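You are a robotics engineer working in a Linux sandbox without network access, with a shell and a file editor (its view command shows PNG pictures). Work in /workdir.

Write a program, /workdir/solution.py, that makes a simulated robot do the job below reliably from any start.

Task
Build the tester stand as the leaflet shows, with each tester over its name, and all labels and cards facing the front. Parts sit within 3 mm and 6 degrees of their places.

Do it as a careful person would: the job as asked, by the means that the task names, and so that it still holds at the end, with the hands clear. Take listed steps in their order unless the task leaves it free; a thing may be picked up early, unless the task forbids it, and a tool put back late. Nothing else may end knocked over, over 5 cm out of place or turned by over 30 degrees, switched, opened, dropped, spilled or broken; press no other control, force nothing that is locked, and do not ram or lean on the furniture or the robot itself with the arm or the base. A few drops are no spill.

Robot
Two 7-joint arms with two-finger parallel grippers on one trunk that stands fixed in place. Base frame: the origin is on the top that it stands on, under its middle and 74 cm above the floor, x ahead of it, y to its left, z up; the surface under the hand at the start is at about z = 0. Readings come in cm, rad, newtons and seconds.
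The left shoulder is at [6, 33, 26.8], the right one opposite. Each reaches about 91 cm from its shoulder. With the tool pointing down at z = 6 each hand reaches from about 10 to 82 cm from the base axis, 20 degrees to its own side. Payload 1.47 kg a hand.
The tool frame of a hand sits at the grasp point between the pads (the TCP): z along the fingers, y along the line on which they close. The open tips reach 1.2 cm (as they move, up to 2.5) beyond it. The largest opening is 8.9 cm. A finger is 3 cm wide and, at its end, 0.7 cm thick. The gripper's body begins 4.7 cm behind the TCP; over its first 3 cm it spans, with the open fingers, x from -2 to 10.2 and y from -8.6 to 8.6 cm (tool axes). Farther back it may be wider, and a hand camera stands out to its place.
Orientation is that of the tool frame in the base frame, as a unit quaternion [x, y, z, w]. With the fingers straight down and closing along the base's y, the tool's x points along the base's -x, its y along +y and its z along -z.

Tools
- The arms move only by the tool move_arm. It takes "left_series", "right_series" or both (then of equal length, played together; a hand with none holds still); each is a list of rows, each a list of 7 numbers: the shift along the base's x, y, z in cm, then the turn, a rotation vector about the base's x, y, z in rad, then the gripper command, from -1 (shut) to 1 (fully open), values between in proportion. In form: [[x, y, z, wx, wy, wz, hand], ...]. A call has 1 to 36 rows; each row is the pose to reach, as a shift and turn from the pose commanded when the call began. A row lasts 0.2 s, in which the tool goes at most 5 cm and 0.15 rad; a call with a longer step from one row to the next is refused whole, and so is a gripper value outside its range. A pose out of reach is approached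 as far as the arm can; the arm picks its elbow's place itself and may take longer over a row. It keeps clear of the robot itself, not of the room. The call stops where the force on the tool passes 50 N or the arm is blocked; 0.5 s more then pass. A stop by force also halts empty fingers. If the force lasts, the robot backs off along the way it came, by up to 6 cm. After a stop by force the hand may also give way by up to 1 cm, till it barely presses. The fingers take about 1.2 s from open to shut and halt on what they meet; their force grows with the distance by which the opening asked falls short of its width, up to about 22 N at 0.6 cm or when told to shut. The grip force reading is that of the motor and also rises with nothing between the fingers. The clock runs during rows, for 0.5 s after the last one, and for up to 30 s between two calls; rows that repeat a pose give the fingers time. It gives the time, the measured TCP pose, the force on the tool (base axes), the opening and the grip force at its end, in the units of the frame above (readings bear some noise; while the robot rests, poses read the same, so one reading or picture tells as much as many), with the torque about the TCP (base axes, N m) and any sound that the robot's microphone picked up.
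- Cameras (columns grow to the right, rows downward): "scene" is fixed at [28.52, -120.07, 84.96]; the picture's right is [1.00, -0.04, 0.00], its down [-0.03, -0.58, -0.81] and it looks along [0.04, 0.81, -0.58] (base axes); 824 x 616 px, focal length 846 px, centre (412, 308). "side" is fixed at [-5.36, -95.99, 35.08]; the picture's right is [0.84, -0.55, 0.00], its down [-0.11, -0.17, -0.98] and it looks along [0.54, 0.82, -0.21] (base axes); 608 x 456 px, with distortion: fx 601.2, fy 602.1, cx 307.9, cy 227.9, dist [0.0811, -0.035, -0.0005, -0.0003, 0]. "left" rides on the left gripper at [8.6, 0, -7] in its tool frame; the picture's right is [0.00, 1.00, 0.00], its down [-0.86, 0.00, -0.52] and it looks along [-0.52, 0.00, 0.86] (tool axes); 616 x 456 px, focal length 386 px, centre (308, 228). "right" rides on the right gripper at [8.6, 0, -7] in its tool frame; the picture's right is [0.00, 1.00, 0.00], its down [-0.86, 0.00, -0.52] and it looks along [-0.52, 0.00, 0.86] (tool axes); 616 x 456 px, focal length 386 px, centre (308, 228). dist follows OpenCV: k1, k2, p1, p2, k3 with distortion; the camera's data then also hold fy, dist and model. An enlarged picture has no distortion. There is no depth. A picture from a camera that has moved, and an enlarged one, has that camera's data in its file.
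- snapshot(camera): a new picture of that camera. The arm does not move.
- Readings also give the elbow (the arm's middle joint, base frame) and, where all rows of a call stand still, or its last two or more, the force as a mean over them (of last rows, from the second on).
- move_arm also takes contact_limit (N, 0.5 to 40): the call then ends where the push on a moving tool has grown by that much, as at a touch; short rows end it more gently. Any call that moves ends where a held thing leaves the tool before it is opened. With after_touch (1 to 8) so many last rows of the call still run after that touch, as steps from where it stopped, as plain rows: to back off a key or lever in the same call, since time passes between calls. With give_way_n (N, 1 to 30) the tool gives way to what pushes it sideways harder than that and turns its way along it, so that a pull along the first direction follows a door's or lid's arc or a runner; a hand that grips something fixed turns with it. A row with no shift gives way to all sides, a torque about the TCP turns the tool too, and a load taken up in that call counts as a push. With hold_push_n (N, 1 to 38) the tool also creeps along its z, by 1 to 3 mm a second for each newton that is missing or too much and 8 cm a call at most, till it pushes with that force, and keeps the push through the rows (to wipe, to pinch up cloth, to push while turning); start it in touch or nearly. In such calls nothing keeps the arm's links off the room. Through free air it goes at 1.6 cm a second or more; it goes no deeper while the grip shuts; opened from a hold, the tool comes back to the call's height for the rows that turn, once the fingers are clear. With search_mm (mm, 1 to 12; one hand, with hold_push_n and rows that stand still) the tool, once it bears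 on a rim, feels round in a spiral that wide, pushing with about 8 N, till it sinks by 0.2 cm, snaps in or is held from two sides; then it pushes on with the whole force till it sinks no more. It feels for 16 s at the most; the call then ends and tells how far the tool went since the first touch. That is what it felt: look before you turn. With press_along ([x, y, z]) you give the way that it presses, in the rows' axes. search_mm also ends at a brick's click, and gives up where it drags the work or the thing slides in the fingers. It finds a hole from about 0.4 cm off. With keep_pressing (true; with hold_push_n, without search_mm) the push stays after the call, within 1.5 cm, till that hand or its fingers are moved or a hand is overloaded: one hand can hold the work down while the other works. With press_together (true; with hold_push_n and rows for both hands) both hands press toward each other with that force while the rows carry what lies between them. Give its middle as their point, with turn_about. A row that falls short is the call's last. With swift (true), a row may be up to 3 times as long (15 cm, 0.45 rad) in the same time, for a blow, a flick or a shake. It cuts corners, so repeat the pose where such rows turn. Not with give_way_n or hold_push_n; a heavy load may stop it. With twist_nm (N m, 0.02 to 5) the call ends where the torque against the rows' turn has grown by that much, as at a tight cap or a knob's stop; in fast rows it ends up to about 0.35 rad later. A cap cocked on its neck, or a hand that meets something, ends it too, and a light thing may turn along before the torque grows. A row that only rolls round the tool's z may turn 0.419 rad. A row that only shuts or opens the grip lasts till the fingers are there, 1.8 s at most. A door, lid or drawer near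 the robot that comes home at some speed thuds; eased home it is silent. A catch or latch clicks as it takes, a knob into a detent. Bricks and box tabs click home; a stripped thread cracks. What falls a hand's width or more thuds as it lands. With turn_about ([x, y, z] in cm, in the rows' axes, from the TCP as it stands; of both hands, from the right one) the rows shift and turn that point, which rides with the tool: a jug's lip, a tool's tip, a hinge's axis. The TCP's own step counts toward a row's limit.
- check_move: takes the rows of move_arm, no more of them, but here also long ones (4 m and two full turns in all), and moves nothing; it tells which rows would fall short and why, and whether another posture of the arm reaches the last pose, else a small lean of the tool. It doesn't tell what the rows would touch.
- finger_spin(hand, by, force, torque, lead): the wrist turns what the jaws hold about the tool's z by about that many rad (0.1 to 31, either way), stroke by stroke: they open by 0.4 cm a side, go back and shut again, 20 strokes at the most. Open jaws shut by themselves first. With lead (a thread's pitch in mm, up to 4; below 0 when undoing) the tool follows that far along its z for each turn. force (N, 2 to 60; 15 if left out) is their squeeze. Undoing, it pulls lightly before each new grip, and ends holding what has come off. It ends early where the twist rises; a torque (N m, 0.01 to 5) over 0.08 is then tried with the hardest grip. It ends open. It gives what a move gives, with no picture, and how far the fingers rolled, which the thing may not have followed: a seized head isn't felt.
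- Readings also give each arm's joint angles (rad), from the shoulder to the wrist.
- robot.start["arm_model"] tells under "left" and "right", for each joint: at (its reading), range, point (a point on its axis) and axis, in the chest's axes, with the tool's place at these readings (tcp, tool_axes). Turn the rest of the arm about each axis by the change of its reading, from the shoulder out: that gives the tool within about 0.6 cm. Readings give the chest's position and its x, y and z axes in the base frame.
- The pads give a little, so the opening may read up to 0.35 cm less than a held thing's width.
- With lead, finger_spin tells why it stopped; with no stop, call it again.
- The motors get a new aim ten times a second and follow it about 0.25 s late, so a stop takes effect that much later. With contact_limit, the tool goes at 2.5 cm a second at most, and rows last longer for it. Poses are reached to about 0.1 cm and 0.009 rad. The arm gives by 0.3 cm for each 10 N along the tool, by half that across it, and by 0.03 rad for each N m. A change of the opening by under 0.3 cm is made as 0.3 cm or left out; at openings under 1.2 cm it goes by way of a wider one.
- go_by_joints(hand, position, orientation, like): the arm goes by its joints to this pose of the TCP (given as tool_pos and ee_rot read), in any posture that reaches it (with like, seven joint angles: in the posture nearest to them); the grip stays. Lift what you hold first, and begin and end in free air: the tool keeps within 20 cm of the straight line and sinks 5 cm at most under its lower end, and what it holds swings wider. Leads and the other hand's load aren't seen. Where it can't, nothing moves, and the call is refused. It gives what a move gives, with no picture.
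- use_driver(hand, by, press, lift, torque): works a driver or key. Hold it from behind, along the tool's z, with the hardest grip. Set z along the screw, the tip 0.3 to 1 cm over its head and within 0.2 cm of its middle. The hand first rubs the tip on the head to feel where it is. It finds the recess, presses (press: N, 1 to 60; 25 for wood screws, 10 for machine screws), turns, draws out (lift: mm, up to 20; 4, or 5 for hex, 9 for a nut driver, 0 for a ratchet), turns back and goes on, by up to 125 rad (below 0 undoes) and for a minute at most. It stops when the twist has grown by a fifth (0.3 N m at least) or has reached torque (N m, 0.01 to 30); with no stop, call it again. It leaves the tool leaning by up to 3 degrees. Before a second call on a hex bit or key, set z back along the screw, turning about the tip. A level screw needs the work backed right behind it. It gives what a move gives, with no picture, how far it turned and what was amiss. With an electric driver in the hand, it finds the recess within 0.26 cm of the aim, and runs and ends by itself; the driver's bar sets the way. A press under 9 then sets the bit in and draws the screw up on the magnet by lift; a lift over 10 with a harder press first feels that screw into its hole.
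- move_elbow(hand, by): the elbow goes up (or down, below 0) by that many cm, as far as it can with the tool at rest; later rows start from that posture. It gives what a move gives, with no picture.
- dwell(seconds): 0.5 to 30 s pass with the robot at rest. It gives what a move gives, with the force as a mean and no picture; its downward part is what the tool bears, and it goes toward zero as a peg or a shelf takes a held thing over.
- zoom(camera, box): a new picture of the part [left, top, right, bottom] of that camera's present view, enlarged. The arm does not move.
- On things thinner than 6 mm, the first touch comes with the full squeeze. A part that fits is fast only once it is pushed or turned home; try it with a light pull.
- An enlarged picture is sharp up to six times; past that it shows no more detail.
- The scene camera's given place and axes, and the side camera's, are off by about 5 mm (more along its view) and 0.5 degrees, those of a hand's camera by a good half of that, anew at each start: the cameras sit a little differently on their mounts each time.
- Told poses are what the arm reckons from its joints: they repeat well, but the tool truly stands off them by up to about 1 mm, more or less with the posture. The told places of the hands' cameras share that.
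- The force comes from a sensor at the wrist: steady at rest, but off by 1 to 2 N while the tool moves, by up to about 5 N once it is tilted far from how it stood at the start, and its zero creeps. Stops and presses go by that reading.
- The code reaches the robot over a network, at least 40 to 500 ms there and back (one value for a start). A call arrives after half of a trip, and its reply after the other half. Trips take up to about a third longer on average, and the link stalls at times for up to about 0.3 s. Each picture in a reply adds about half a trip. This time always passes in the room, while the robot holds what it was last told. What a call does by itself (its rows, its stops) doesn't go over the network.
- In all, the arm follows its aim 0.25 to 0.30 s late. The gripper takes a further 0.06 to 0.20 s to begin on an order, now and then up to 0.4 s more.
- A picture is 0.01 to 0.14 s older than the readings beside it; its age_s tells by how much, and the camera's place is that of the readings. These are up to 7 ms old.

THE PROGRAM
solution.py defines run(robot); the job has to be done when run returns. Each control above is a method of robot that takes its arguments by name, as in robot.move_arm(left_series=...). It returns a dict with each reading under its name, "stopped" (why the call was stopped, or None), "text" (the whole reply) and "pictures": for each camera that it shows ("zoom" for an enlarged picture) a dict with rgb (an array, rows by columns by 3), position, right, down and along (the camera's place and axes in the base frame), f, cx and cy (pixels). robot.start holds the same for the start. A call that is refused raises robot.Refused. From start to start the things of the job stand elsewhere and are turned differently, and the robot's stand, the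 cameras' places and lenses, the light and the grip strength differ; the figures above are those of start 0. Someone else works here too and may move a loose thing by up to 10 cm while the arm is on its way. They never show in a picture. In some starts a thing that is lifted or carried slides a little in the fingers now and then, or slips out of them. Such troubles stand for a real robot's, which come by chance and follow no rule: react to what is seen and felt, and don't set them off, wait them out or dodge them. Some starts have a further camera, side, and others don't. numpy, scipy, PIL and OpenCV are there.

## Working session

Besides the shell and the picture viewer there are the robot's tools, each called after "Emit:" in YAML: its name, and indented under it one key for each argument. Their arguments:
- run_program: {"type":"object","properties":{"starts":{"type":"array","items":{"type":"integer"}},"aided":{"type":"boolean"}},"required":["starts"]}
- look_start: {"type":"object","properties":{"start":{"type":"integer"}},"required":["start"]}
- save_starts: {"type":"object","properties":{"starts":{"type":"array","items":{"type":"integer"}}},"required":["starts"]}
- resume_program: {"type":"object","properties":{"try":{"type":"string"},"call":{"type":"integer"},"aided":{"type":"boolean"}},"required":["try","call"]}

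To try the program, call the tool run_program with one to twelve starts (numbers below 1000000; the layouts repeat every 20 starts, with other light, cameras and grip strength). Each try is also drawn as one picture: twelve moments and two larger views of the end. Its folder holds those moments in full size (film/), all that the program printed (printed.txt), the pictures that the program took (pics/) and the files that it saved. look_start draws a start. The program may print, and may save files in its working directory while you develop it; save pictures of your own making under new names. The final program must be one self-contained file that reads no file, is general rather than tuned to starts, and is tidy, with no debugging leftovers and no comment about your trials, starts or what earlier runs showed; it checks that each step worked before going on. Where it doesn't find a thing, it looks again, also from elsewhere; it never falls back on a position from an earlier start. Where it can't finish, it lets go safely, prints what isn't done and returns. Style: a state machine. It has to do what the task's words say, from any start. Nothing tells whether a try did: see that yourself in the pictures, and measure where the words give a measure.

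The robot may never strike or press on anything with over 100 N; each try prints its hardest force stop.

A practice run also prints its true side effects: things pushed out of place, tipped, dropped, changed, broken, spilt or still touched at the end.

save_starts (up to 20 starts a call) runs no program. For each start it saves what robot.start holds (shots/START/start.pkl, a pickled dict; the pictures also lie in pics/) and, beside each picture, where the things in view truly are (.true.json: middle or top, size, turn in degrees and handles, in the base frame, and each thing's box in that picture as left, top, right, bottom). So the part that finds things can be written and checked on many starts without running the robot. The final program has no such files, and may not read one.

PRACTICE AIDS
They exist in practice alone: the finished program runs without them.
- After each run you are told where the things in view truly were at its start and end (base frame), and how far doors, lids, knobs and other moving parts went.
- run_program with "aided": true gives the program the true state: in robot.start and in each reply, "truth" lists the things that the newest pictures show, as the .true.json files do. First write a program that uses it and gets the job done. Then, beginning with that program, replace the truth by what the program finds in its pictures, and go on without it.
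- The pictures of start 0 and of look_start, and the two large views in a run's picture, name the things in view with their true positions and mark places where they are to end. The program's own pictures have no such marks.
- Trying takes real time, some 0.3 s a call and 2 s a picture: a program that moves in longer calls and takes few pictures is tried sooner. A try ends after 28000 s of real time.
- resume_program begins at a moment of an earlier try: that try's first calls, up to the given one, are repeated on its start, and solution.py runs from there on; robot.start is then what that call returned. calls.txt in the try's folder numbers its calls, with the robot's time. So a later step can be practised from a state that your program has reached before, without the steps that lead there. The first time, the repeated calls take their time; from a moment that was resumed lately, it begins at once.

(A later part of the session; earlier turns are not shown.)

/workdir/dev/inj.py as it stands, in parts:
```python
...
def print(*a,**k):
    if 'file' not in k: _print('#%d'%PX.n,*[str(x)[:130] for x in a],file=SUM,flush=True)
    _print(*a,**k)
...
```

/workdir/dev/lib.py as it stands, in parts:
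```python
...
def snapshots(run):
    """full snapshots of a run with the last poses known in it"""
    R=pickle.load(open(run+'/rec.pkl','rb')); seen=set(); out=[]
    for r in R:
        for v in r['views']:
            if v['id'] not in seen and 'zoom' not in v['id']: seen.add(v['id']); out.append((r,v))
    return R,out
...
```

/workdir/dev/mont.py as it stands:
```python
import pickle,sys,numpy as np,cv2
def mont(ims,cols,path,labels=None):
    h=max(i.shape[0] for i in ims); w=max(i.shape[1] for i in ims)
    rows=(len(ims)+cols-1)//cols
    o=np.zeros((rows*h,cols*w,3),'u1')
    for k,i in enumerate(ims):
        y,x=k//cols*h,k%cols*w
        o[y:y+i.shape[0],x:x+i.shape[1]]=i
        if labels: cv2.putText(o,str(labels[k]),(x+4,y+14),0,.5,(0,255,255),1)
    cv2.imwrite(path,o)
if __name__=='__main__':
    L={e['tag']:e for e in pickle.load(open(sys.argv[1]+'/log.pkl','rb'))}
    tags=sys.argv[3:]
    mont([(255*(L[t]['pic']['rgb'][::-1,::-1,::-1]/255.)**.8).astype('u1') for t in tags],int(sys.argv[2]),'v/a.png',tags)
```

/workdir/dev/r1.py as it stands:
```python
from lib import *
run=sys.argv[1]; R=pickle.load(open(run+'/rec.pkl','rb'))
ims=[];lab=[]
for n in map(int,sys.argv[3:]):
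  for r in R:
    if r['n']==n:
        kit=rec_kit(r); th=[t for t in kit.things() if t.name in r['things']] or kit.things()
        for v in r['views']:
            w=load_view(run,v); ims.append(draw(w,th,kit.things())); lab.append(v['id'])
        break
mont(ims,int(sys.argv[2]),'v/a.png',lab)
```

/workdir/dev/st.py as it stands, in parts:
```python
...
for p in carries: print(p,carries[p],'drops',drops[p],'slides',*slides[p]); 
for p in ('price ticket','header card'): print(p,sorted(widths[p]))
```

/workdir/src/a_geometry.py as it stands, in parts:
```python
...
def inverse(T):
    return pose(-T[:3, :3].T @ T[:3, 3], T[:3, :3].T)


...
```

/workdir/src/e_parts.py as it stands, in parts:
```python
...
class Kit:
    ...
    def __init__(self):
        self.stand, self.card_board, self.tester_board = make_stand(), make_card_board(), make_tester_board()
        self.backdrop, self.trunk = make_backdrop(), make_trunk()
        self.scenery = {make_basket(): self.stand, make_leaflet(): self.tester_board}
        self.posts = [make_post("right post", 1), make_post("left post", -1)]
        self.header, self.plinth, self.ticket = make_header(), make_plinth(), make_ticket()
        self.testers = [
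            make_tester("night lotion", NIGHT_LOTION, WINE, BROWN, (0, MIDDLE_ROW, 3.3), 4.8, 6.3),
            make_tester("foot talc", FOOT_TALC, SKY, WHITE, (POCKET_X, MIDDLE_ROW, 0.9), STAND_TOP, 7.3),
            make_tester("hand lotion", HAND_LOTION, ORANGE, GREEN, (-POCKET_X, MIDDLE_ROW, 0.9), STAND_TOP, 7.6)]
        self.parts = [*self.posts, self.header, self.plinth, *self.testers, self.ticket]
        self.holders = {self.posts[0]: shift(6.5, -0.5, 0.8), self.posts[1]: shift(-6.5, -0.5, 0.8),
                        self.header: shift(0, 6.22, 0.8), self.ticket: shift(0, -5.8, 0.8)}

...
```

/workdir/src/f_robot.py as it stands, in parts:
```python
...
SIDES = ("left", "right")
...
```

```bash
cd /workdir && sed -n '/TAKE price/,$p' runs/036_start133/log.txt | head -22 | cut -c1-170; python3 dev/r1.py runs/036_start133 3 700 716
```

```text
#679 t=1149 rt=642 TAKE price ticket
      #681 move_arm right [20.59, 24.01, 5.78] F [-0.3, 0.2, 0.0] w 2.0  
    #682 track price ticket right -> True [20.62 26.99  0.74] y-91.2 t0.2  sup [0.97]
  width 0.18 held-nominal [ 0.03 -0.06 -0.01  0.61 -0.08 -0.19]
#683 t=1159 rt=646 LIFT price ticket
      #684 move_arm right [20.53, 24.04, 10.51] F [-0.2, 0.1, -0.1] w 0.18  
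    #685 check_load price ticket right -> True [20.62 27.07  5.64] y-91.6 t0.2  sup [1.0]
  weight 0.1
#685 t=1162 rt=648 CARRY price ticket
#687 t=1170 rt=653 ALIGN price ticket
    #700 measure_load price ticket right -> True [22.06  2.48  5.46] y-91.5 t0.1  sup [0.8, 0.89, 0.79, 0.93, 1.0, 0.99]
    #700 measure_load stand right -> True [26.46  2.45  0.03] y-91.8 t0.1  sup [0.8, 0.94, 0.87, 0.92, 0.86, 0.91]
    #716 measure_load price ticket right -> True [21.98  2.65  2.95] y-90.0 t2.8  sup [0.59, 0.75, 0.82, 0.94, 0.82, 0.79]
    #716 measure_load stand right -> True [26.46  2.45  0.03] y-91.8 t0.2  sup [0.89, 0.91, 0.8, 0.97, 0.94, 0.94]
    #734 measure_load price ticket right -> True [21.95  2.64  3.21] y-93.4 t2.0  sup [0.73, 0.87, 0.63, 0.79, 0.93, 0.93]
    #734 measure_load stand right -> True [26.47  2.45  0.04] y-91.9 t0.1  sup [0.76, 0.94, 0.91, 0.85, 0.8, 0.83]
    #749 measure_load price ticket right -> True [22.04  2.59  2.87] y-92.1 t1.1  sup [0.68, 0.77, 0.73, 0.91, 0.9, 0.94]
    #749 measure_load stand right -> True [26.48  2.46  0.02] y-91.9 t0.2  sup [0.91, 0.94, 0.79, 0.96, 0.82, 0.83]
  miss 0.038 held-nominal [ 0.21 -0.3  -0.28  1.76  0.33 -0.  ]
#753 t=1284 rt=740 INSERT price ticket
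      #754 move_arm right [22.19, -0.4, 7.37] F [-0.5, 0.0, 0.5] w 0.18 stopped in row 7 (right hand): the force on the tool changed by as much as  
      #755 move_arm right [22.07, -0.51, 7.65] F [-0.6, -0.1, -0.1] w 0.18  
```

View /workdir/v/a.png

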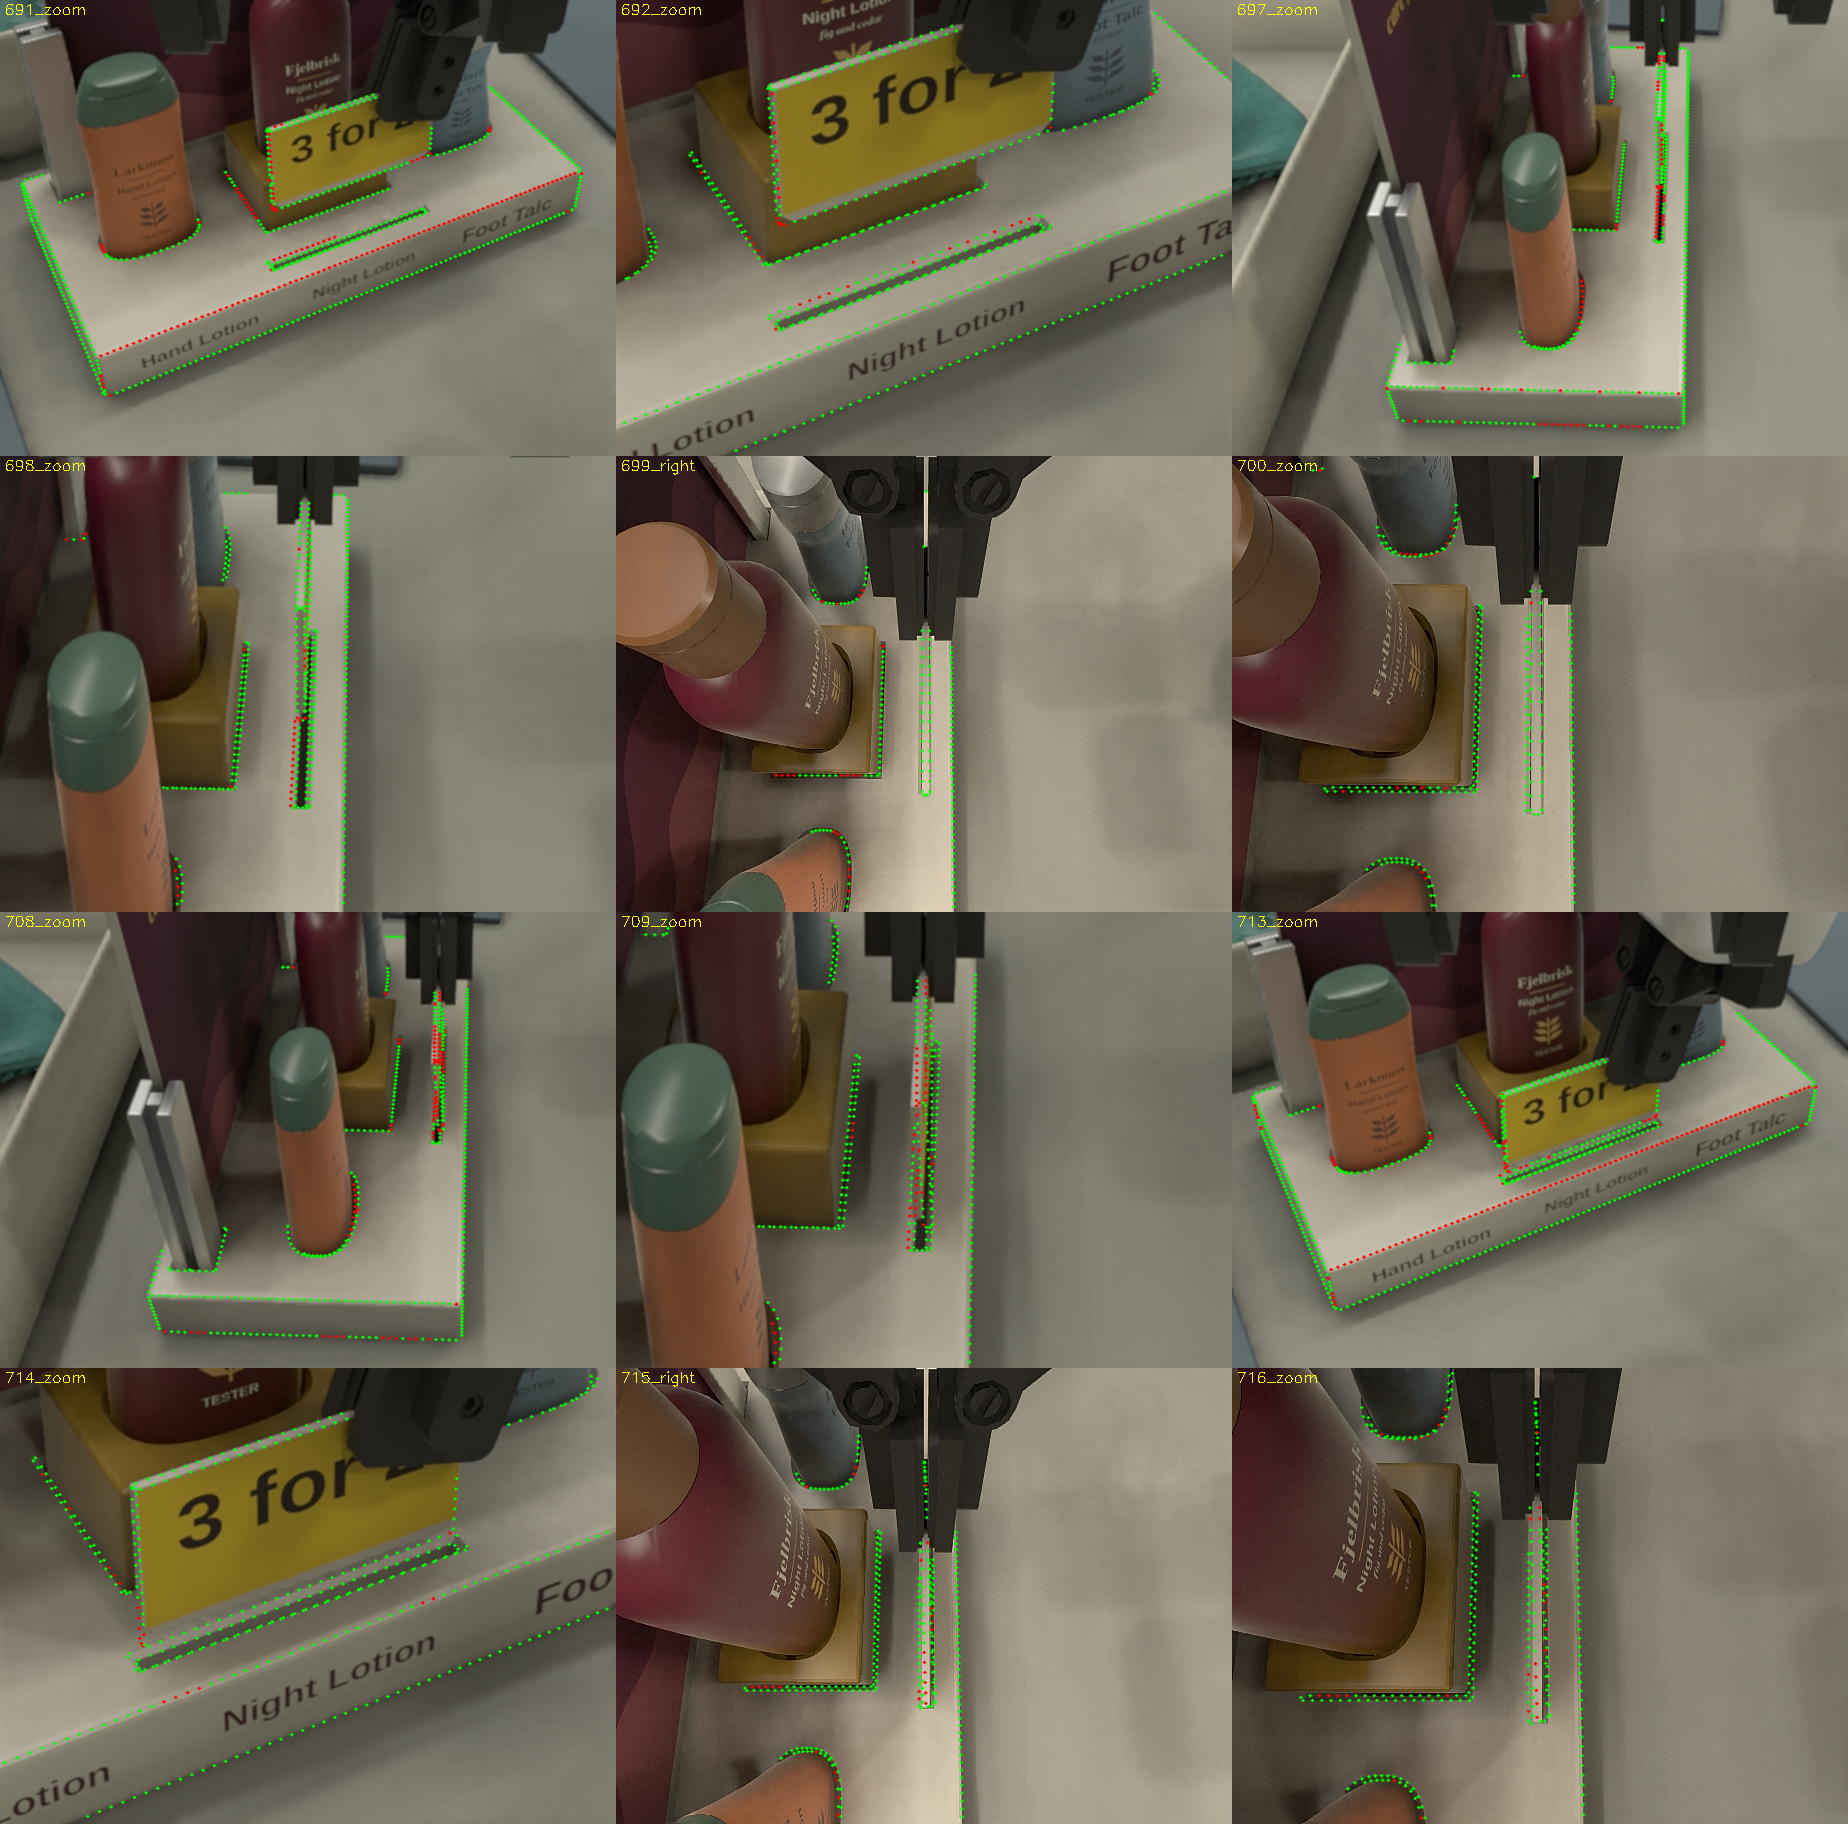

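```bash
cd /workdir && cat > dev/g1.py <<'E'
from lib import *
for name in ('price ticket','header card','plinth','right post'):
  print(name)
  for run in sorted(glob.glob('runs/03[2-6]_start1[123]?')):
    R=pickle.load(open(run+'/rec.pkl','rb')); out=[]
    for r in R:
        if r['tag'] in('check_load','measure_load') and r['things'][0]==name and len(out)<4:
            v=r['views'][-1]; tool=v['hands'][SIDES.index(v['side'])][0]; H=inverse(tool)@r['poses'][name]
            k=np.argmax(np.abs(H[1,:2])); n=H[:3,k]*np.sign(H[1,k])
            y=(n@H[:3,3]-n[2]*2)/n[1]
            out.append('%5.2f %5.1f %5.1f'%(y,np.degrees(n[2]),np.degrees(n[0])))
    print(' ',run[-3:],' | '.join(out))
E
python3 dev/g1.py
```

```text
price ticketTraceback (most recent call last):
  File "/workdir/dev/g1.py", line 5, in <module>
    R=pickle.load(open(run+'/rec.pkl','rb')); out=[]
                  ~~~~^^^^^^^^^^^^^^^^^^^^^
FileNotFoundError: [Errno 2] No such file or directory: 'runs/032_start110/rec.pkl'
```

```bash
cd /workdir && sed -i "s#sorted(glob.glob('runs/03\[2-6\]_start1\[123\]?'))#[f[:-8] for f in sorted(glob.glob('runs/03[3-6]_*/rec.pkl'))]#" dev/g1.py && python3 dev/g1.py
```

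```text
price ticket
  t10 
  t12 
  t14 
  t18 
  124  0.03  -0.3   0.0 |  0.02  -0.3  -0.2 |  0.01  -0.3  -0.1
  125  0.01   0.1  -0.1 | -0.04   0.0   0.1 | -0.07  -0.1  -0.0
  126  0.05  -0.3   0.2 | -0.00  -0.1  -0.0 |  0.01   0.2  -0.1
  127 
  127 -0.03  -0.0  -0.4 | -0.01  -0.1  -0.5 | -0.04  -0.2  -0.4
  128  0.01  -0.1  -0.2 |  0.02  -0.3  -0.0 | -0.01   1.8  -0.6 | -0.03   3.6  -0.7
  129  0.01  -0.1   0.1 |  0.01  -0.1   0.1 | -0.02  -0.2   0.1 |  0.02   0.2   0.1
  131 -0.00   0.2  -0.5 |  0.13  -1.0  -1.7 |  0.12  -1.0  -1.7 |  0.12  -1.4  -1.7
  132 -0.02  -0.3  -1.5 |  0.04   0.2  -0.2 |  0.04   0.2  -0.4
  133  0.00   0.6  -0.2 | -0.02   0.1   0.1 |  0.06   2.7   1.3 | -0.17   1.0   0.6
header card
  t10  0.03   0.2  -0.1 |  0.01   0.0  -0.1 |  0.01   0.0  -0.1
  t12 -0.01  -0.0  -0.1 | -0.01   0.0  -0.0 | -0.03   0.1  -0.2 | -0.01  -0.0  -0.1
  t14  0.01   0.2   0.1 |  0.01  -0.0  -0.1 |  0.01   0.0  -0.1 |  0.03   0.0   0.1
  t18 -0.00  -0.0   0.1 |  0.01  -0.0  -0.1 | -0.01  -0.1  -0.1
  124 -0.04   0.1  -0.1 | -0.03   0.0  -0.1 | -0.03  -0.1  -0.2
  125 -0.06  -0.1  -0.2 | -0.06  -0.2  -0.2 | -0.07  -0.1  -0.2 | -0.08  -0.2  -0.2
  126  0.02   0.1  -0.1 |  0.04   0.1  -0.1 |  0.07   0.1   0.0 |  0.06   0.0  -0.1
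  127  0.03  -0.2  -0.1 |  0.02  -0.2  -0.3 |  0.01  -0.1  -0.3
  127  0.01  -0.1  -0.3 |  0.01  -0.1  -0.3 |  0.02  -0.1  -0.3 |  0.03  -0.1  -0.4
  128  0.03   0.0  -0.1 |  0.01  -0.1  -0.1 | -0.01  -0.0  -0.3 | -0.01  -0.1  -0.3
  129 -0.08   0.2  -0.1 | -0.04   0.0  -0.1 | -0.04   0.0  -0.1
  131  0.08  -0.1  -0.6 |  0.08   0.1  -0.3 |  0.06   0.0  -0.3
  132  0.03   0.2  -0.1 |  0.05   0.1  -0.1 |  0.03   0.2  -0.2
  133  0.06  -0.2   0.1 |  0.01   0.1   0.1 |  0.04   0.1   0.1 |  0.01   0.1   0.1
plinth
  t10 -0.05   0.1   0.1 |  0.01   0.1   0.1 |  0.01   0.1  -0.1
  t12  0.00  -0.1  -0.0 |  0.02  -0.2  -0.0 | -0.01  -0.2   0.1 |  0.00  -0.2  -0.1
  t14 -0.01   0.2   0.2 |  0.00   0.3   0.1 |  0.00  -0.1   0.4
  t18  0.01   0.0  -0.0 |  0.01   0.1  -0.0 |  0.04   0.2   0.1 | -0.01   0.3   0.1
  124  0.04  -0.1   0.0 | -0.04   0.2  -0.1 | -0.01   0.2  -0.1
  125 -0.04   0.3   0.1 | -0.04   0.1   0.2 | -0.01   0.1   0.1
  126  0.02   0.4  -0.0 |  0.04   0.7   0.0 |  0.02   0.2  -0.3 |  0.02   0.2  -0.2
  127  0.00  -0.0   0.0 | -0.03   0.1  -0.2 | -0.03  -0.0  -0.0
  127  0.09  -0.2   0.0 | -0.01  -0.1   0.0 |  0.01  -0.3   0.1
  128 -0.01  -0.4  -0.1 |  0.02  -0.4   0.0 |  0.03  -0.5   0.1
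  129 -0.06   0.1   0.1 | -0.05  -0.0  -0.2 | -0.05   0.0  -0.1
  131  0.05  -0.0  -0.3 |  0.01   0.3  -0.3 |  0.04   0.1  -0.4
  132  0.07   0.3  -0.2 |  0.04   0.4  -0.1 |  0.05  -0.1  -0.2 | -0.00  -0.1  -0.1
  133  0.01   0.5   0.0 |  0.01   0.3   0.2 |  0.03   0.2   0.1
right post
  t10  0.02   0.1   0.5 |  0.00   0.1   0.2 | -0.00   0.8  -0.8 |  0.03   0.6  -0.6
  t12 -0.02   0.1   0.0 | -0.08  -0.3   0.3 | -0.14  -0.7   0.4 |  0.01  -0.2  -0.0
  t14 -0.03  -0.1   0.0 | -0.01  -0.4   0.8 | -0.03  -0.2   0.5
  t18  0.00  -0.2   0.3 |  0.07   0.1   0.2 |  0.01   0.1   0.4 |  0.02   0.1   0.4
  124  0.03   0.1  -0.3 |  0.03   0.1   1.4 | -0.01  -0.1   0.8 | -0.02  -0.1   0.8
  125 -0.03  -0.1   1.4 | -0.01  -0.2   1.1 | -0.01  -0.1   1.3
  126  0.03   0.0  -0.4 | -0.01   0.0  -0.3 | -0.00  -0.0  -0.0
  127 -0.05  -0.5   0.8 | -0.01  -0.3   0.2 | -0.01  -0.2   0.1
  127 -0.03   0.1  -0.3 |  0.01  -0.1   0.7 |  0.01  -0.1  -0.3
  128 -0.01  -0.1   0.5 |  0.02  -0.2  -0.5 |  0.01   0.2  -0.4
  129 -0.07  -0.4   0.4 | -0.07  -0.5   0.3 | -0.08  -0.4   0.3
  131  0.10   0.7  -1.3 |  0.11   0.3   0.4 |  0.12   0.2   0.2
  132  0.01   0.3  -0.2 |  0.04   0.4  -1.9 |  0.00   0.3  -0.5
  133  0.01   0.0  -0.2 |  0.04   0.2   0.6 |  0.03  -0.0   0.6
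```

```bash
cd /workdir && wc -l src/* dev/*.py && cat src/a_geometry.py src/b_shapes.py
```

```text
    98 src/a_geometry.py
   274 src/b_shapes.py
   212 src/d_fit.py
   402 src/e_parts.py
   191 src/f_robot.py
   176 src/g_find.py
   397 src/h_plan.py
   102 src/i_move.py
   324 src/j_eyes.py
   339 src/k_job.py
    12 dev/aid.py
     9 dev/b1.py
    23 dev/b2.py
    19 dev/b3.py
    22 dev/b4.py
     9 dev/build.py
    24 dev/c1.py
    14 dev/c2.py
    21 dev/c3.py
    11 dev/c4.py
    18 dev/c5.py
    22 dev/cards.py
    19 dev/col.py
   106 dev/dbg.py
    56 dev/dv.py
     7 dev/ed.py
    64 dev/f1.py
    12 dev/g1.py
    65 dev/inj.py
  1982 dev/keep_013.py
    18 dev/lg.py
    71 dev/lib.py
    33 dev/m1.py
    30 dev/m2.py
    33 dev/m3.py
    14 dev/mont.py
    13 dev/moved.py
    17 dev/p1.py
    28 dev/p2.py
    24 dev/p3.py
    16 dev/p4.py
    20 dev/p5.py
    11 dev/p6.py
    48 dev/plib.py
     6 dev/pv.py
    11 dev/r1.py
    18 dev/r2.py
    23 dev/reach.py
    34 dev/reach2.py
    15 dev/rect.py
    12 dev/s1.py
    10 dev/s2.py
    17 dev/st.py
    13 dev/t1.py
    14 dev/t10.py
    19 dev/t2.py
    10 dev/t3.py
    13 dev/t4.py
    15 dev/t5.py
    14 dev/t6.py
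    11 dev/t7.py
    16 dev/t8.py
     8 dev/t9.py
    19 dev/x0.py
    23 dev/x1.py
    20 dev/x2.py
  5747 total
import collections
import contextlib
import functools
import itertools
from dataclasses import dataclass

import cv2
import numpy as np
from scipy.spatial.transform import Rotation

EX, EY, EZ = np.eye(3)
AXES = (EZ, -EZ, EX, -EX, EY, -EY)


# ---------------------------------------------------------------- rigid motions
# A pose is a 4 x 4 matrix in cm; angles are in degrees unless named otherwise.

def pose(at=(0, 0, 0), turn=None):
    T = np.eye(4)
    T[:3, 3] = at
    if turn is not None:
        T[:3, :3] = turn
    return T


def shift(x=0.0, y=0.0, z=0.0):
    return pose((x, y, z))


def spin(axis, degrees):
    return pose(turn=Rotation.from_rotvec(np.radians(degrees) * np.asarray(axis, float)).as_matrix())


def twist(x):
    """The pose for a shift and a rotation vector (rad)."""
    return pose(x[:3], Rotation.from_rotvec(x[3:]).as_matrix())


def inverse(T):
    return pose(-T[:3, :3].T @ T[:3, 3], T[:3, :3].T)


def carry(T, points):
    return np.asarray(points, float) @ T[:3, :3].T + T[:3, 3]


def step_between(A, B):
    """Shift and rotation vector (rad), in base axes, that lead from pose A to pose B."""
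    return np.r_[B[:3, 3] - A[:3, 3], Rotation.from_matrix(B[:3, :3] @ A[:3, :3].T).as_rotvec()]


def stepped(A, step):
    return pose(A[:3, 3] + step[:3], Rotation.from_rotvec(step[3:]).as_matrix() @ A[:3, :3])


def apart(A, B):
    """Distance and angle between two poses."""
    step = step_between(A, B)
    return np.linalg.norm(step[:3]), np.degrees(np.linalg.norm(step[3:]))


def raised(T, dz):
    return shift(z=dz) @ T


def heading(T):
    return np.degrees(np.arctan2(T[1, 0], T[0, 0]))


def turned(T, point, degrees):
    """A pose turned about the vertical through a point."""
    return pose(point) @ spin(EZ, degrees) @ pose(-np.asarray(point)) @ T


def uppermost(T):
    """The direction, along one of a pose's own axes, that points up most nearly."""
    return max(AXES, key=lambda axis: axis @ T[2, :3])


def tilt(T):
    return np.degrees(np.arccos(np.clip(T[2, 2], -1, 1)))


def turn_onto(a, b):
    """The least turn that takes one direction to another."""
    return pose(turn=Rotation.align_vectors([b], [a])[0].as_matrix())


def levelled(T, z):
    return pose((T[0, 3], T[1, 3], z)) @ spin(EZ, heading(T))


def unit(v):
    return v / np.maximum(np.linalg.norm(v, axis=-1, keepdims=True), 1e-9)


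def dot(a, b):
    return np.sum(a * b, axis=-1)


# ---------------------------------------------------------------- shapes
# A shape's frame lies in the middle of its foot: x to the right as seen from the front,
# y to the back, z up.

EDGE_PITCH = 0.25


def oval(a, b, power, angles):
    c, s = np.cos(angles), np.sin(angles)
    r = (np.abs(c) ** power + np.abs(s) ** power) ** (-1 / power)
    return np.stack([a * r * c, b * r * s], axis=-1)


def box_span(start, ray, low, high):
    """Where the lines start + t * ray enter and leave a box."""
    ray = np.where(np.abs(ray) < 1e-9, 1e-9, ray)
    t0, t1 = (low - start) / ray, (high - start) / ray
    return np.minimum(t0, t1).max(axis=-1), np.maximum(t0, t1).min(axis=-1)


def box_distance(points, low, high):
    beyond = np.maximum(low - points, points - high)
    return np.linalg.norm(np.maximum(beyond, 0), axis=-1) + np.minimum(beyond.max(axis=-1), 0)


def box_corners(low, high):
    return np.array(list(itertools.product(*zip(low, high))))


def box_skin(low, high, pitch):
    """Points on the faces of a box."""
    lines = [np.linspace(a, b, int(np.ceil(abs(b - a) / pitch)) + 1) for a, b in zip(low, high)]
    grid = np.stack(np.meshgrid(*lines, indexing="ij"), axis=-1)
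    outer = np.ones(grid.shape[:3], bool)
    outer[1:-1, 1:-1, 1:-1] = False
    return grid[outer]


class Blocks:
    """A shape made of boxes with rounded edges and of holes with chamfered mouths."""

    def __init__(self):
        self.boxes = []
        self.edges = np.zeros((0, 15))

    def add_edge(self, points, tangent, normal_a, normal_b, radius=0.0, weight=1.0, detail=0.0):
        """An edge between two faces. One of a hole has a detail: the width it takes to tell it."""
        columns = [np.broadcast_to(v, points.shape) for v in (points, tangent, normal_a, normal_b)]
        extras = np.broadcast_to([radius, weight, detail], (len(points), 3))
        self.edges = np.vstack([self.edges, np.hstack(columns + [extras])])

    def add_line(self, a, b, normal_a, normal_b, radius=0.0, weight=1.0, detail=0.0):
        length = np.linalg.norm(b - a)
        count = max(2, int(length / EDGE_PITCH + 0.5))
        trim = min(0.3 * length, 0.08 + radius)
        along = np.linspace(trim, length - trim, count)[:, None]
        self.add_edge(a + along * unit(b - a), unit(b - a), normal_a, normal_b, radius, weight, detail)

    def add_box(self, size, at=(0, 0, 0), radius=0.0, weight=1.0, foot_weight=0.3):
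        half = np.array(size) / 2
        middle = np.array(at) + EZ * half[2]
        self.boxes.append((middle - half, middle + half))
        axes = np.eye(3)
        for i, j, k in ((0, 1, 2), (1, 0, 2), (2, 0, 1)):
            for sj, sk in itertools.product((-1, 1), repeat=2):
                centre = middle + sj * half[j] * axes[j] + sk * half[k] * axes[k]
                share = foot_weight if k == 2 and sk < 0 else 1.0
                self.add_line(centre - half[i] * axes[i], centre + half[i] * axes[i],
                              sj * axes[j], sk * axes[k], radius, weight * share)
        return self

    def add_square_hole(self, at, size, chamfer):
        half = np.array(size) / 2
        for (i, out), side in itertools.product(((0, EX), (1, EY)), (-1, 1)):
            along, slope = np.cross(EZ, out), unit(EZ - side * out)
            for grow, depth, other, detail in ((chamfer, 0, EZ, chamfer), (0, chamfer, -side * out, 1.0)):
                centre = np.array(at) + side * out * (half[i] + grow) - EZ * depth
                reach = along * (half[1 - i] + grow)
                self.add_line(centre - reach, centre + reach, slope, other, detail=detail)
        return self

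    def add_oval_hole(self, at, size, power, chamfer):
        angles = np.linspace(0, 2 * np.pi, 48, endpoint=False)
        ring = np.c_[oval(size[0] / 2, size[1] / 2, power, angles), np.zeros(len(angles))]
        tangent = unit(np.roll(ring, -1, 0) - np.roll(ring, 1, 0))
        out = np.cross(tangent, EZ)
        self.add_edge(ring + at + chamfer * out, tangent, unit(EZ - out), EZ, detail=chamfer)
        self.add_edge(ring + at - chamfer * EZ, tangent, unit(EZ - out), -out, detail=1.0)
        return self

    @property
    def bounds(self):
        return np.min([b[0] for b in self.boxes], 0), np.max([b[1] for b in self.boxes], 0)

    def contour(self, eye, focal):
        """Points of the edges seen from the eye, the direction across each, and their weights."""
        points, tangent, a, b = (self.edges[:, i:i + 3] for i in (0, 3, 6, 9))
        radius, weight, detail = self.edges[:, 12:13], self.edges[:, 13], self.edges[:, 14]
        ray = unit(eye - points)
        sees_a, sees_b = dot(a, ray) > 0, dot(b, ray) > 0
        across = unit(np.cross(ray, tangent))
        across *= np.where(dot(across, a + b) < 0, -1, 1)[:, None]
        inner = sees_a & sees_b
        points = points + radius * (np.where(inner[:, None], unit(a + b), across) - a - b)
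        weight = weight * np.where(inner & (radius[:, 0] > 0), 0.3, 1.0) * np.sqrt(1 - dot(ray, tangent) ** 2)
        keep = (sees_a | sees_b) & (np.abs(dot(ray, tangent)) < 0.985)
        resolved = detail * focal > 3 * np.linalg.norm(eye - points, axis=1)
        hidden = self.hides(points, eye, -0.02 - 0.3 * radius.max())
        keep &= np.where(detail > 0, (resolved | ~inner) & (ray[:, 2] > 0.1), ~hidden)
        return points[keep], across[keep], weight[keep]

    def hides(self, points, eye, margin):
        hidden = np.zeros(len(points), bool)
        for low, high in self.boxes:
            enter, leave = box_span(points, eye - points, low - margin, high + margin)
            hidden |= (enter < leave) & (leave > 0) & (enter < 1)
        return hidden

    def distance(self, points):
        return np.min([box_distance(points, low, high) for low, high in self.boxes], axis=0)

    def hull(self):
        return np.vstack([box_skin(low, high, 1.0) for low, high in self.boxes])

    def surface(self, eye):
        """Points that lie well within the shape's outline."""
        low, high = self.boxes[0]
        return low + (high - low) * np.array(list(itertools.product((0.12, 0.37, 0.63, 0.88), (0.15, 0.85), (0.55, 0.85))))

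    def face_depth(self, x, z):
        return np.full_like(x, self.bounds[1][1])


class Bottle:
    """A shape with oval sections, given as rows of height, half width and half depth."""

    def __init__(self, sections, power, cap_from, cap_power):
        self.sections = np.array(sections, float)
        self.power, self.cap_from, self.cap_power = power, cap_from, cap_power
        top = self.sections[-1, 0]
        corner = np.array([*self.sections[:, 1:].max(axis=0), top])
        self.bounds = corner * [-1, -1, 0], corner
        self.boxes = [self.bounds]
        run = np.r_[0, np.cumsum(np.linalg.norm(np.diff(self.sections, axis=0), axis=1))]
        stops = np.linspace(0, run[-1], int(top / 0.1))
        z, a, b = (np.interp(stops, run, column)[:, None] for column in self.sections.T)
        angles = np.linspace(0, 2 * np.pi, 64, endpoint=False)
        rings = oval(a, b, self.power_at(z), angles)
        self.skin = np.dstack([rings, np.broadcast_to(z, rings.shape[:2])])
        around = np.roll(self.skin, -1, 1) - np.roll(self.skin, 1, 1)
        self.normals = unit(np.cross(around, np.gradient(self.skin, axis=0)))
        self.normals[0], self.normals[-1] = -EZ, EZ
        a, b = self.half_widths(cap_from)
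        self.seam = np.c_[oval(a, b, self.power_at(cap_from), angles[::2]), np.full(32, cap_from)]

    def power_at(self, z):
        return np.interp(z, [self.cap_from - 1, self.cap_from], [self.power, self.cap_power])

    def half_widths(self, z):
        return (np.interp(z, self.sections[:, 0], self.sections[:, i]) for i in (1, 2))

    def contour(self, eye, focal):
        facing = dot(self.normals, unit(eye - self.skin))
        points, across, weights = [], [], []
        for axis, weight in ((0, 0.7), (1, 0.4)):
            ahead = [np.roll(v, -1, axis) for v in (facing, self.skin, self.normals)]
            turns = facing * ahead[0] < 0
            turns[-1] &= axis == 1
            share = (facing[turns] / (facing[turns] - ahead[0][turns]))[:, None]
            points.append(self.skin[turns] * (1 - share) + ahead[1][turns] * share)
            across.append(unit(self.normals[turns] * (1 - share) + ahead[2][turns] * share))
            weights.append(np.full(len(share), weight))
        tangent, ray = unit(np.roll(self.seam, -1, 0) - np.roll(self.seam, 1, 0)), unit(eye - self.seam)
        front = dot(np.cross(tangent, EZ), ray) > 0.15
        points.append(self.seam[front])
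        across.append(unit(np.cross(ray, tangent))[front])
        weights.append(np.ones(front.sum()))
        points, across, weights = (np.concatenate(v) for v in (points, across, weights))
        keep = ~self.hides(points, eye, -0.05)
        return points[keep], across[keep], weights[keep]

    def hides(self, points, eye, margin):
        low, high = self.bounds
        enter, leave = box_span(points, eye - points, low - margin, high + margin)
        enter = np.maximum(enter, 0)
        hidden = enter < leave
        t = np.linspace(enter[hidden], leave[hidden], 24)[..., None]
        x, y, z = np.moveaxis(points[hidden] + t * (eye - points[hidden]), -1, 0)
        a, b = (np.maximum(w + margin, 1e-3) for w in self.half_widths(z))
        power = self.power_at(z)
        hidden[hidden] = (np.abs(x / a) ** power + np.abs(y / b) ** power < 1).any(axis=0)
        return hidden

    def distance(self, points):
        x, y, z = np.moveaxis(points, -1, 0)
        a, b = self.half_widths(np.clip(z, 0.3, self.bounds[1][2] - 0.3))
        power = self.power_at(z)
        level = np.maximum((np.abs(x / a) ** power + np.abs(y / b) ** power) ** (1 / power), 1e-6)
        beyond = np.stack([0.9 * np.hypot(x, y) * (1 - 1 / level), np.maximum(-z, z - self.bounds[1][2])])
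        return np.linalg.norm(np.maximum(beyond, 0), axis=0) + np.minimum(beyond.max(axis=0), 0)

    def hull(self):
        return np.vstack([self.skin[:-1:8, ::4].reshape(-1, 3), self.skin[-1, ::4]])

    def surface(self, eye):
        points, normals = (v[4::6, ::5].reshape(-1, 3) for v in (self.skin, self.normals))
        points = points[dot(normals, unit(eye - points)) > 0.35]
        return points[~self.hides(points, eye, -0.05)]

    def face_depth(self, x, z):
        a, b = self.half_widths(z)
        return b * np.maximum(1 - np.abs(x / a) ** self.power, 0) ** (1 / self.power)


OPEN = 8.9
WRIST = 24.7
CAMERA_BOXES = [((3.5, -0.6, -12.8), (8.2, 0.6, -9.0)), ((8.4, -1.2, -7.1), (9.9, 1.2, -6.5)),
                ((7.5, -1.2, -7.8), (10.3, 1.2, -7.1)), ((7.5, -1.2, -9.9), (10.7, 1.2, -7.8))]


def finger_tip(width):
    """How far the finger tips reach beyond the TCP at an opening."""
    return np.sqrt(5.5 ** 2 - (width / 2 - 0.82) ** 2) - 3.0


@functools.lru_cache(maxsize=None)
def gripper_boxes(width):
    """The gripper as boxes in its tool frame, the two fingers first."""
    tip, half = finger_tip(width), width / 2
    boxes = [((-1.5, half, tip - 4.1), (1.5, half + 0.65, tip)),
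             ((-0.8, half, tip - 4.1), (0.8, half + 1.3, tip - 0.8)),
             ((-1.4, half, -4.8), (1.4, half + 1.6, tip - 4.1))]
    joint, elbow = np.array([0, half + 1.2, tip - 4.6]), np.array([0, 4.55 + 0.42 * width, tip - 6.7 - 0.17 * width])
    for a, b in ((joint, elbow), (elbow, np.array([0, 4.0, -8.5]))):
        boxes += [(middle - (0.75, 0.55, 0.55), middle + (0.75, 0.55, 0.55)) for middle in np.linspace(a, b, 6)]
    boxes = [box for low, high in boxes
             for box in ((low, high), ((low[0], -high[1], low[2]), (high[0], -low[1], high[2])))]
    boxes += [((-2.0, -5.1, -8.2), (3.0, 5.1, -4.7)), ((-2.6, -3.5, -8.2), (3.3, 3.5, -6.5)),
              ((-2.8, -5.1, -15.0), (3.2, 5.1, -8.2)), ((-3.7, -3.7, -26.0), (3.7, 3.7, -8.2)),
              ((-5.5, -1.7, -11.9), (-3.2, 1.7, -8.2)), *CAMERA_BOXES]
    return [(np.array(low), np.array(high)) for low, high in boxes]


@functools.lru_cache(maxsize=None)
def gripper_skin(width, pitch=0.7):
    return np.vstack([box_skin(low, high, pitch) for low, high in gripper_boxes(width)])


def wrist_skin():
    """Points around all that the wrist's side joint may take up, whichever way it is turned."""
    ring = oval(12.5, 12.5, 2, np.arange(24) * np.pi / 12)
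    return np.vstack([np.c_[ring * share, np.full(24, z - WRIST)] for share, z in ((1, -3), (1, 3), (0.7, 5))])


class Arm:
    """The links of an arm, as a string of balls through the given points."""

    RADIUS = 7.0

    def __init__(self, joints):
        self.balls = np.vstack([np.linspace(a, b, 8) for a, b in itertools.pairwise(joints)])

    def hides(self, points, eye, margin):
        rays, balls = points - eye, self.balls - eye
        along = np.clip(balls @ rays.T / dot(rays, rays), 0, 1)
        return (np.linalg.norm(balls[:, None] - along[..., None] * rays, axis=-1) < self.RADIUS + margin).any(axis=0)


def gripper_shape(width, with_camera):
    shape = Blocks()
    shape.boxes = gripper_boxes(round(width, 1))[:None if with_camera else -len(CAMERA_BOXES)]
    return shape
```

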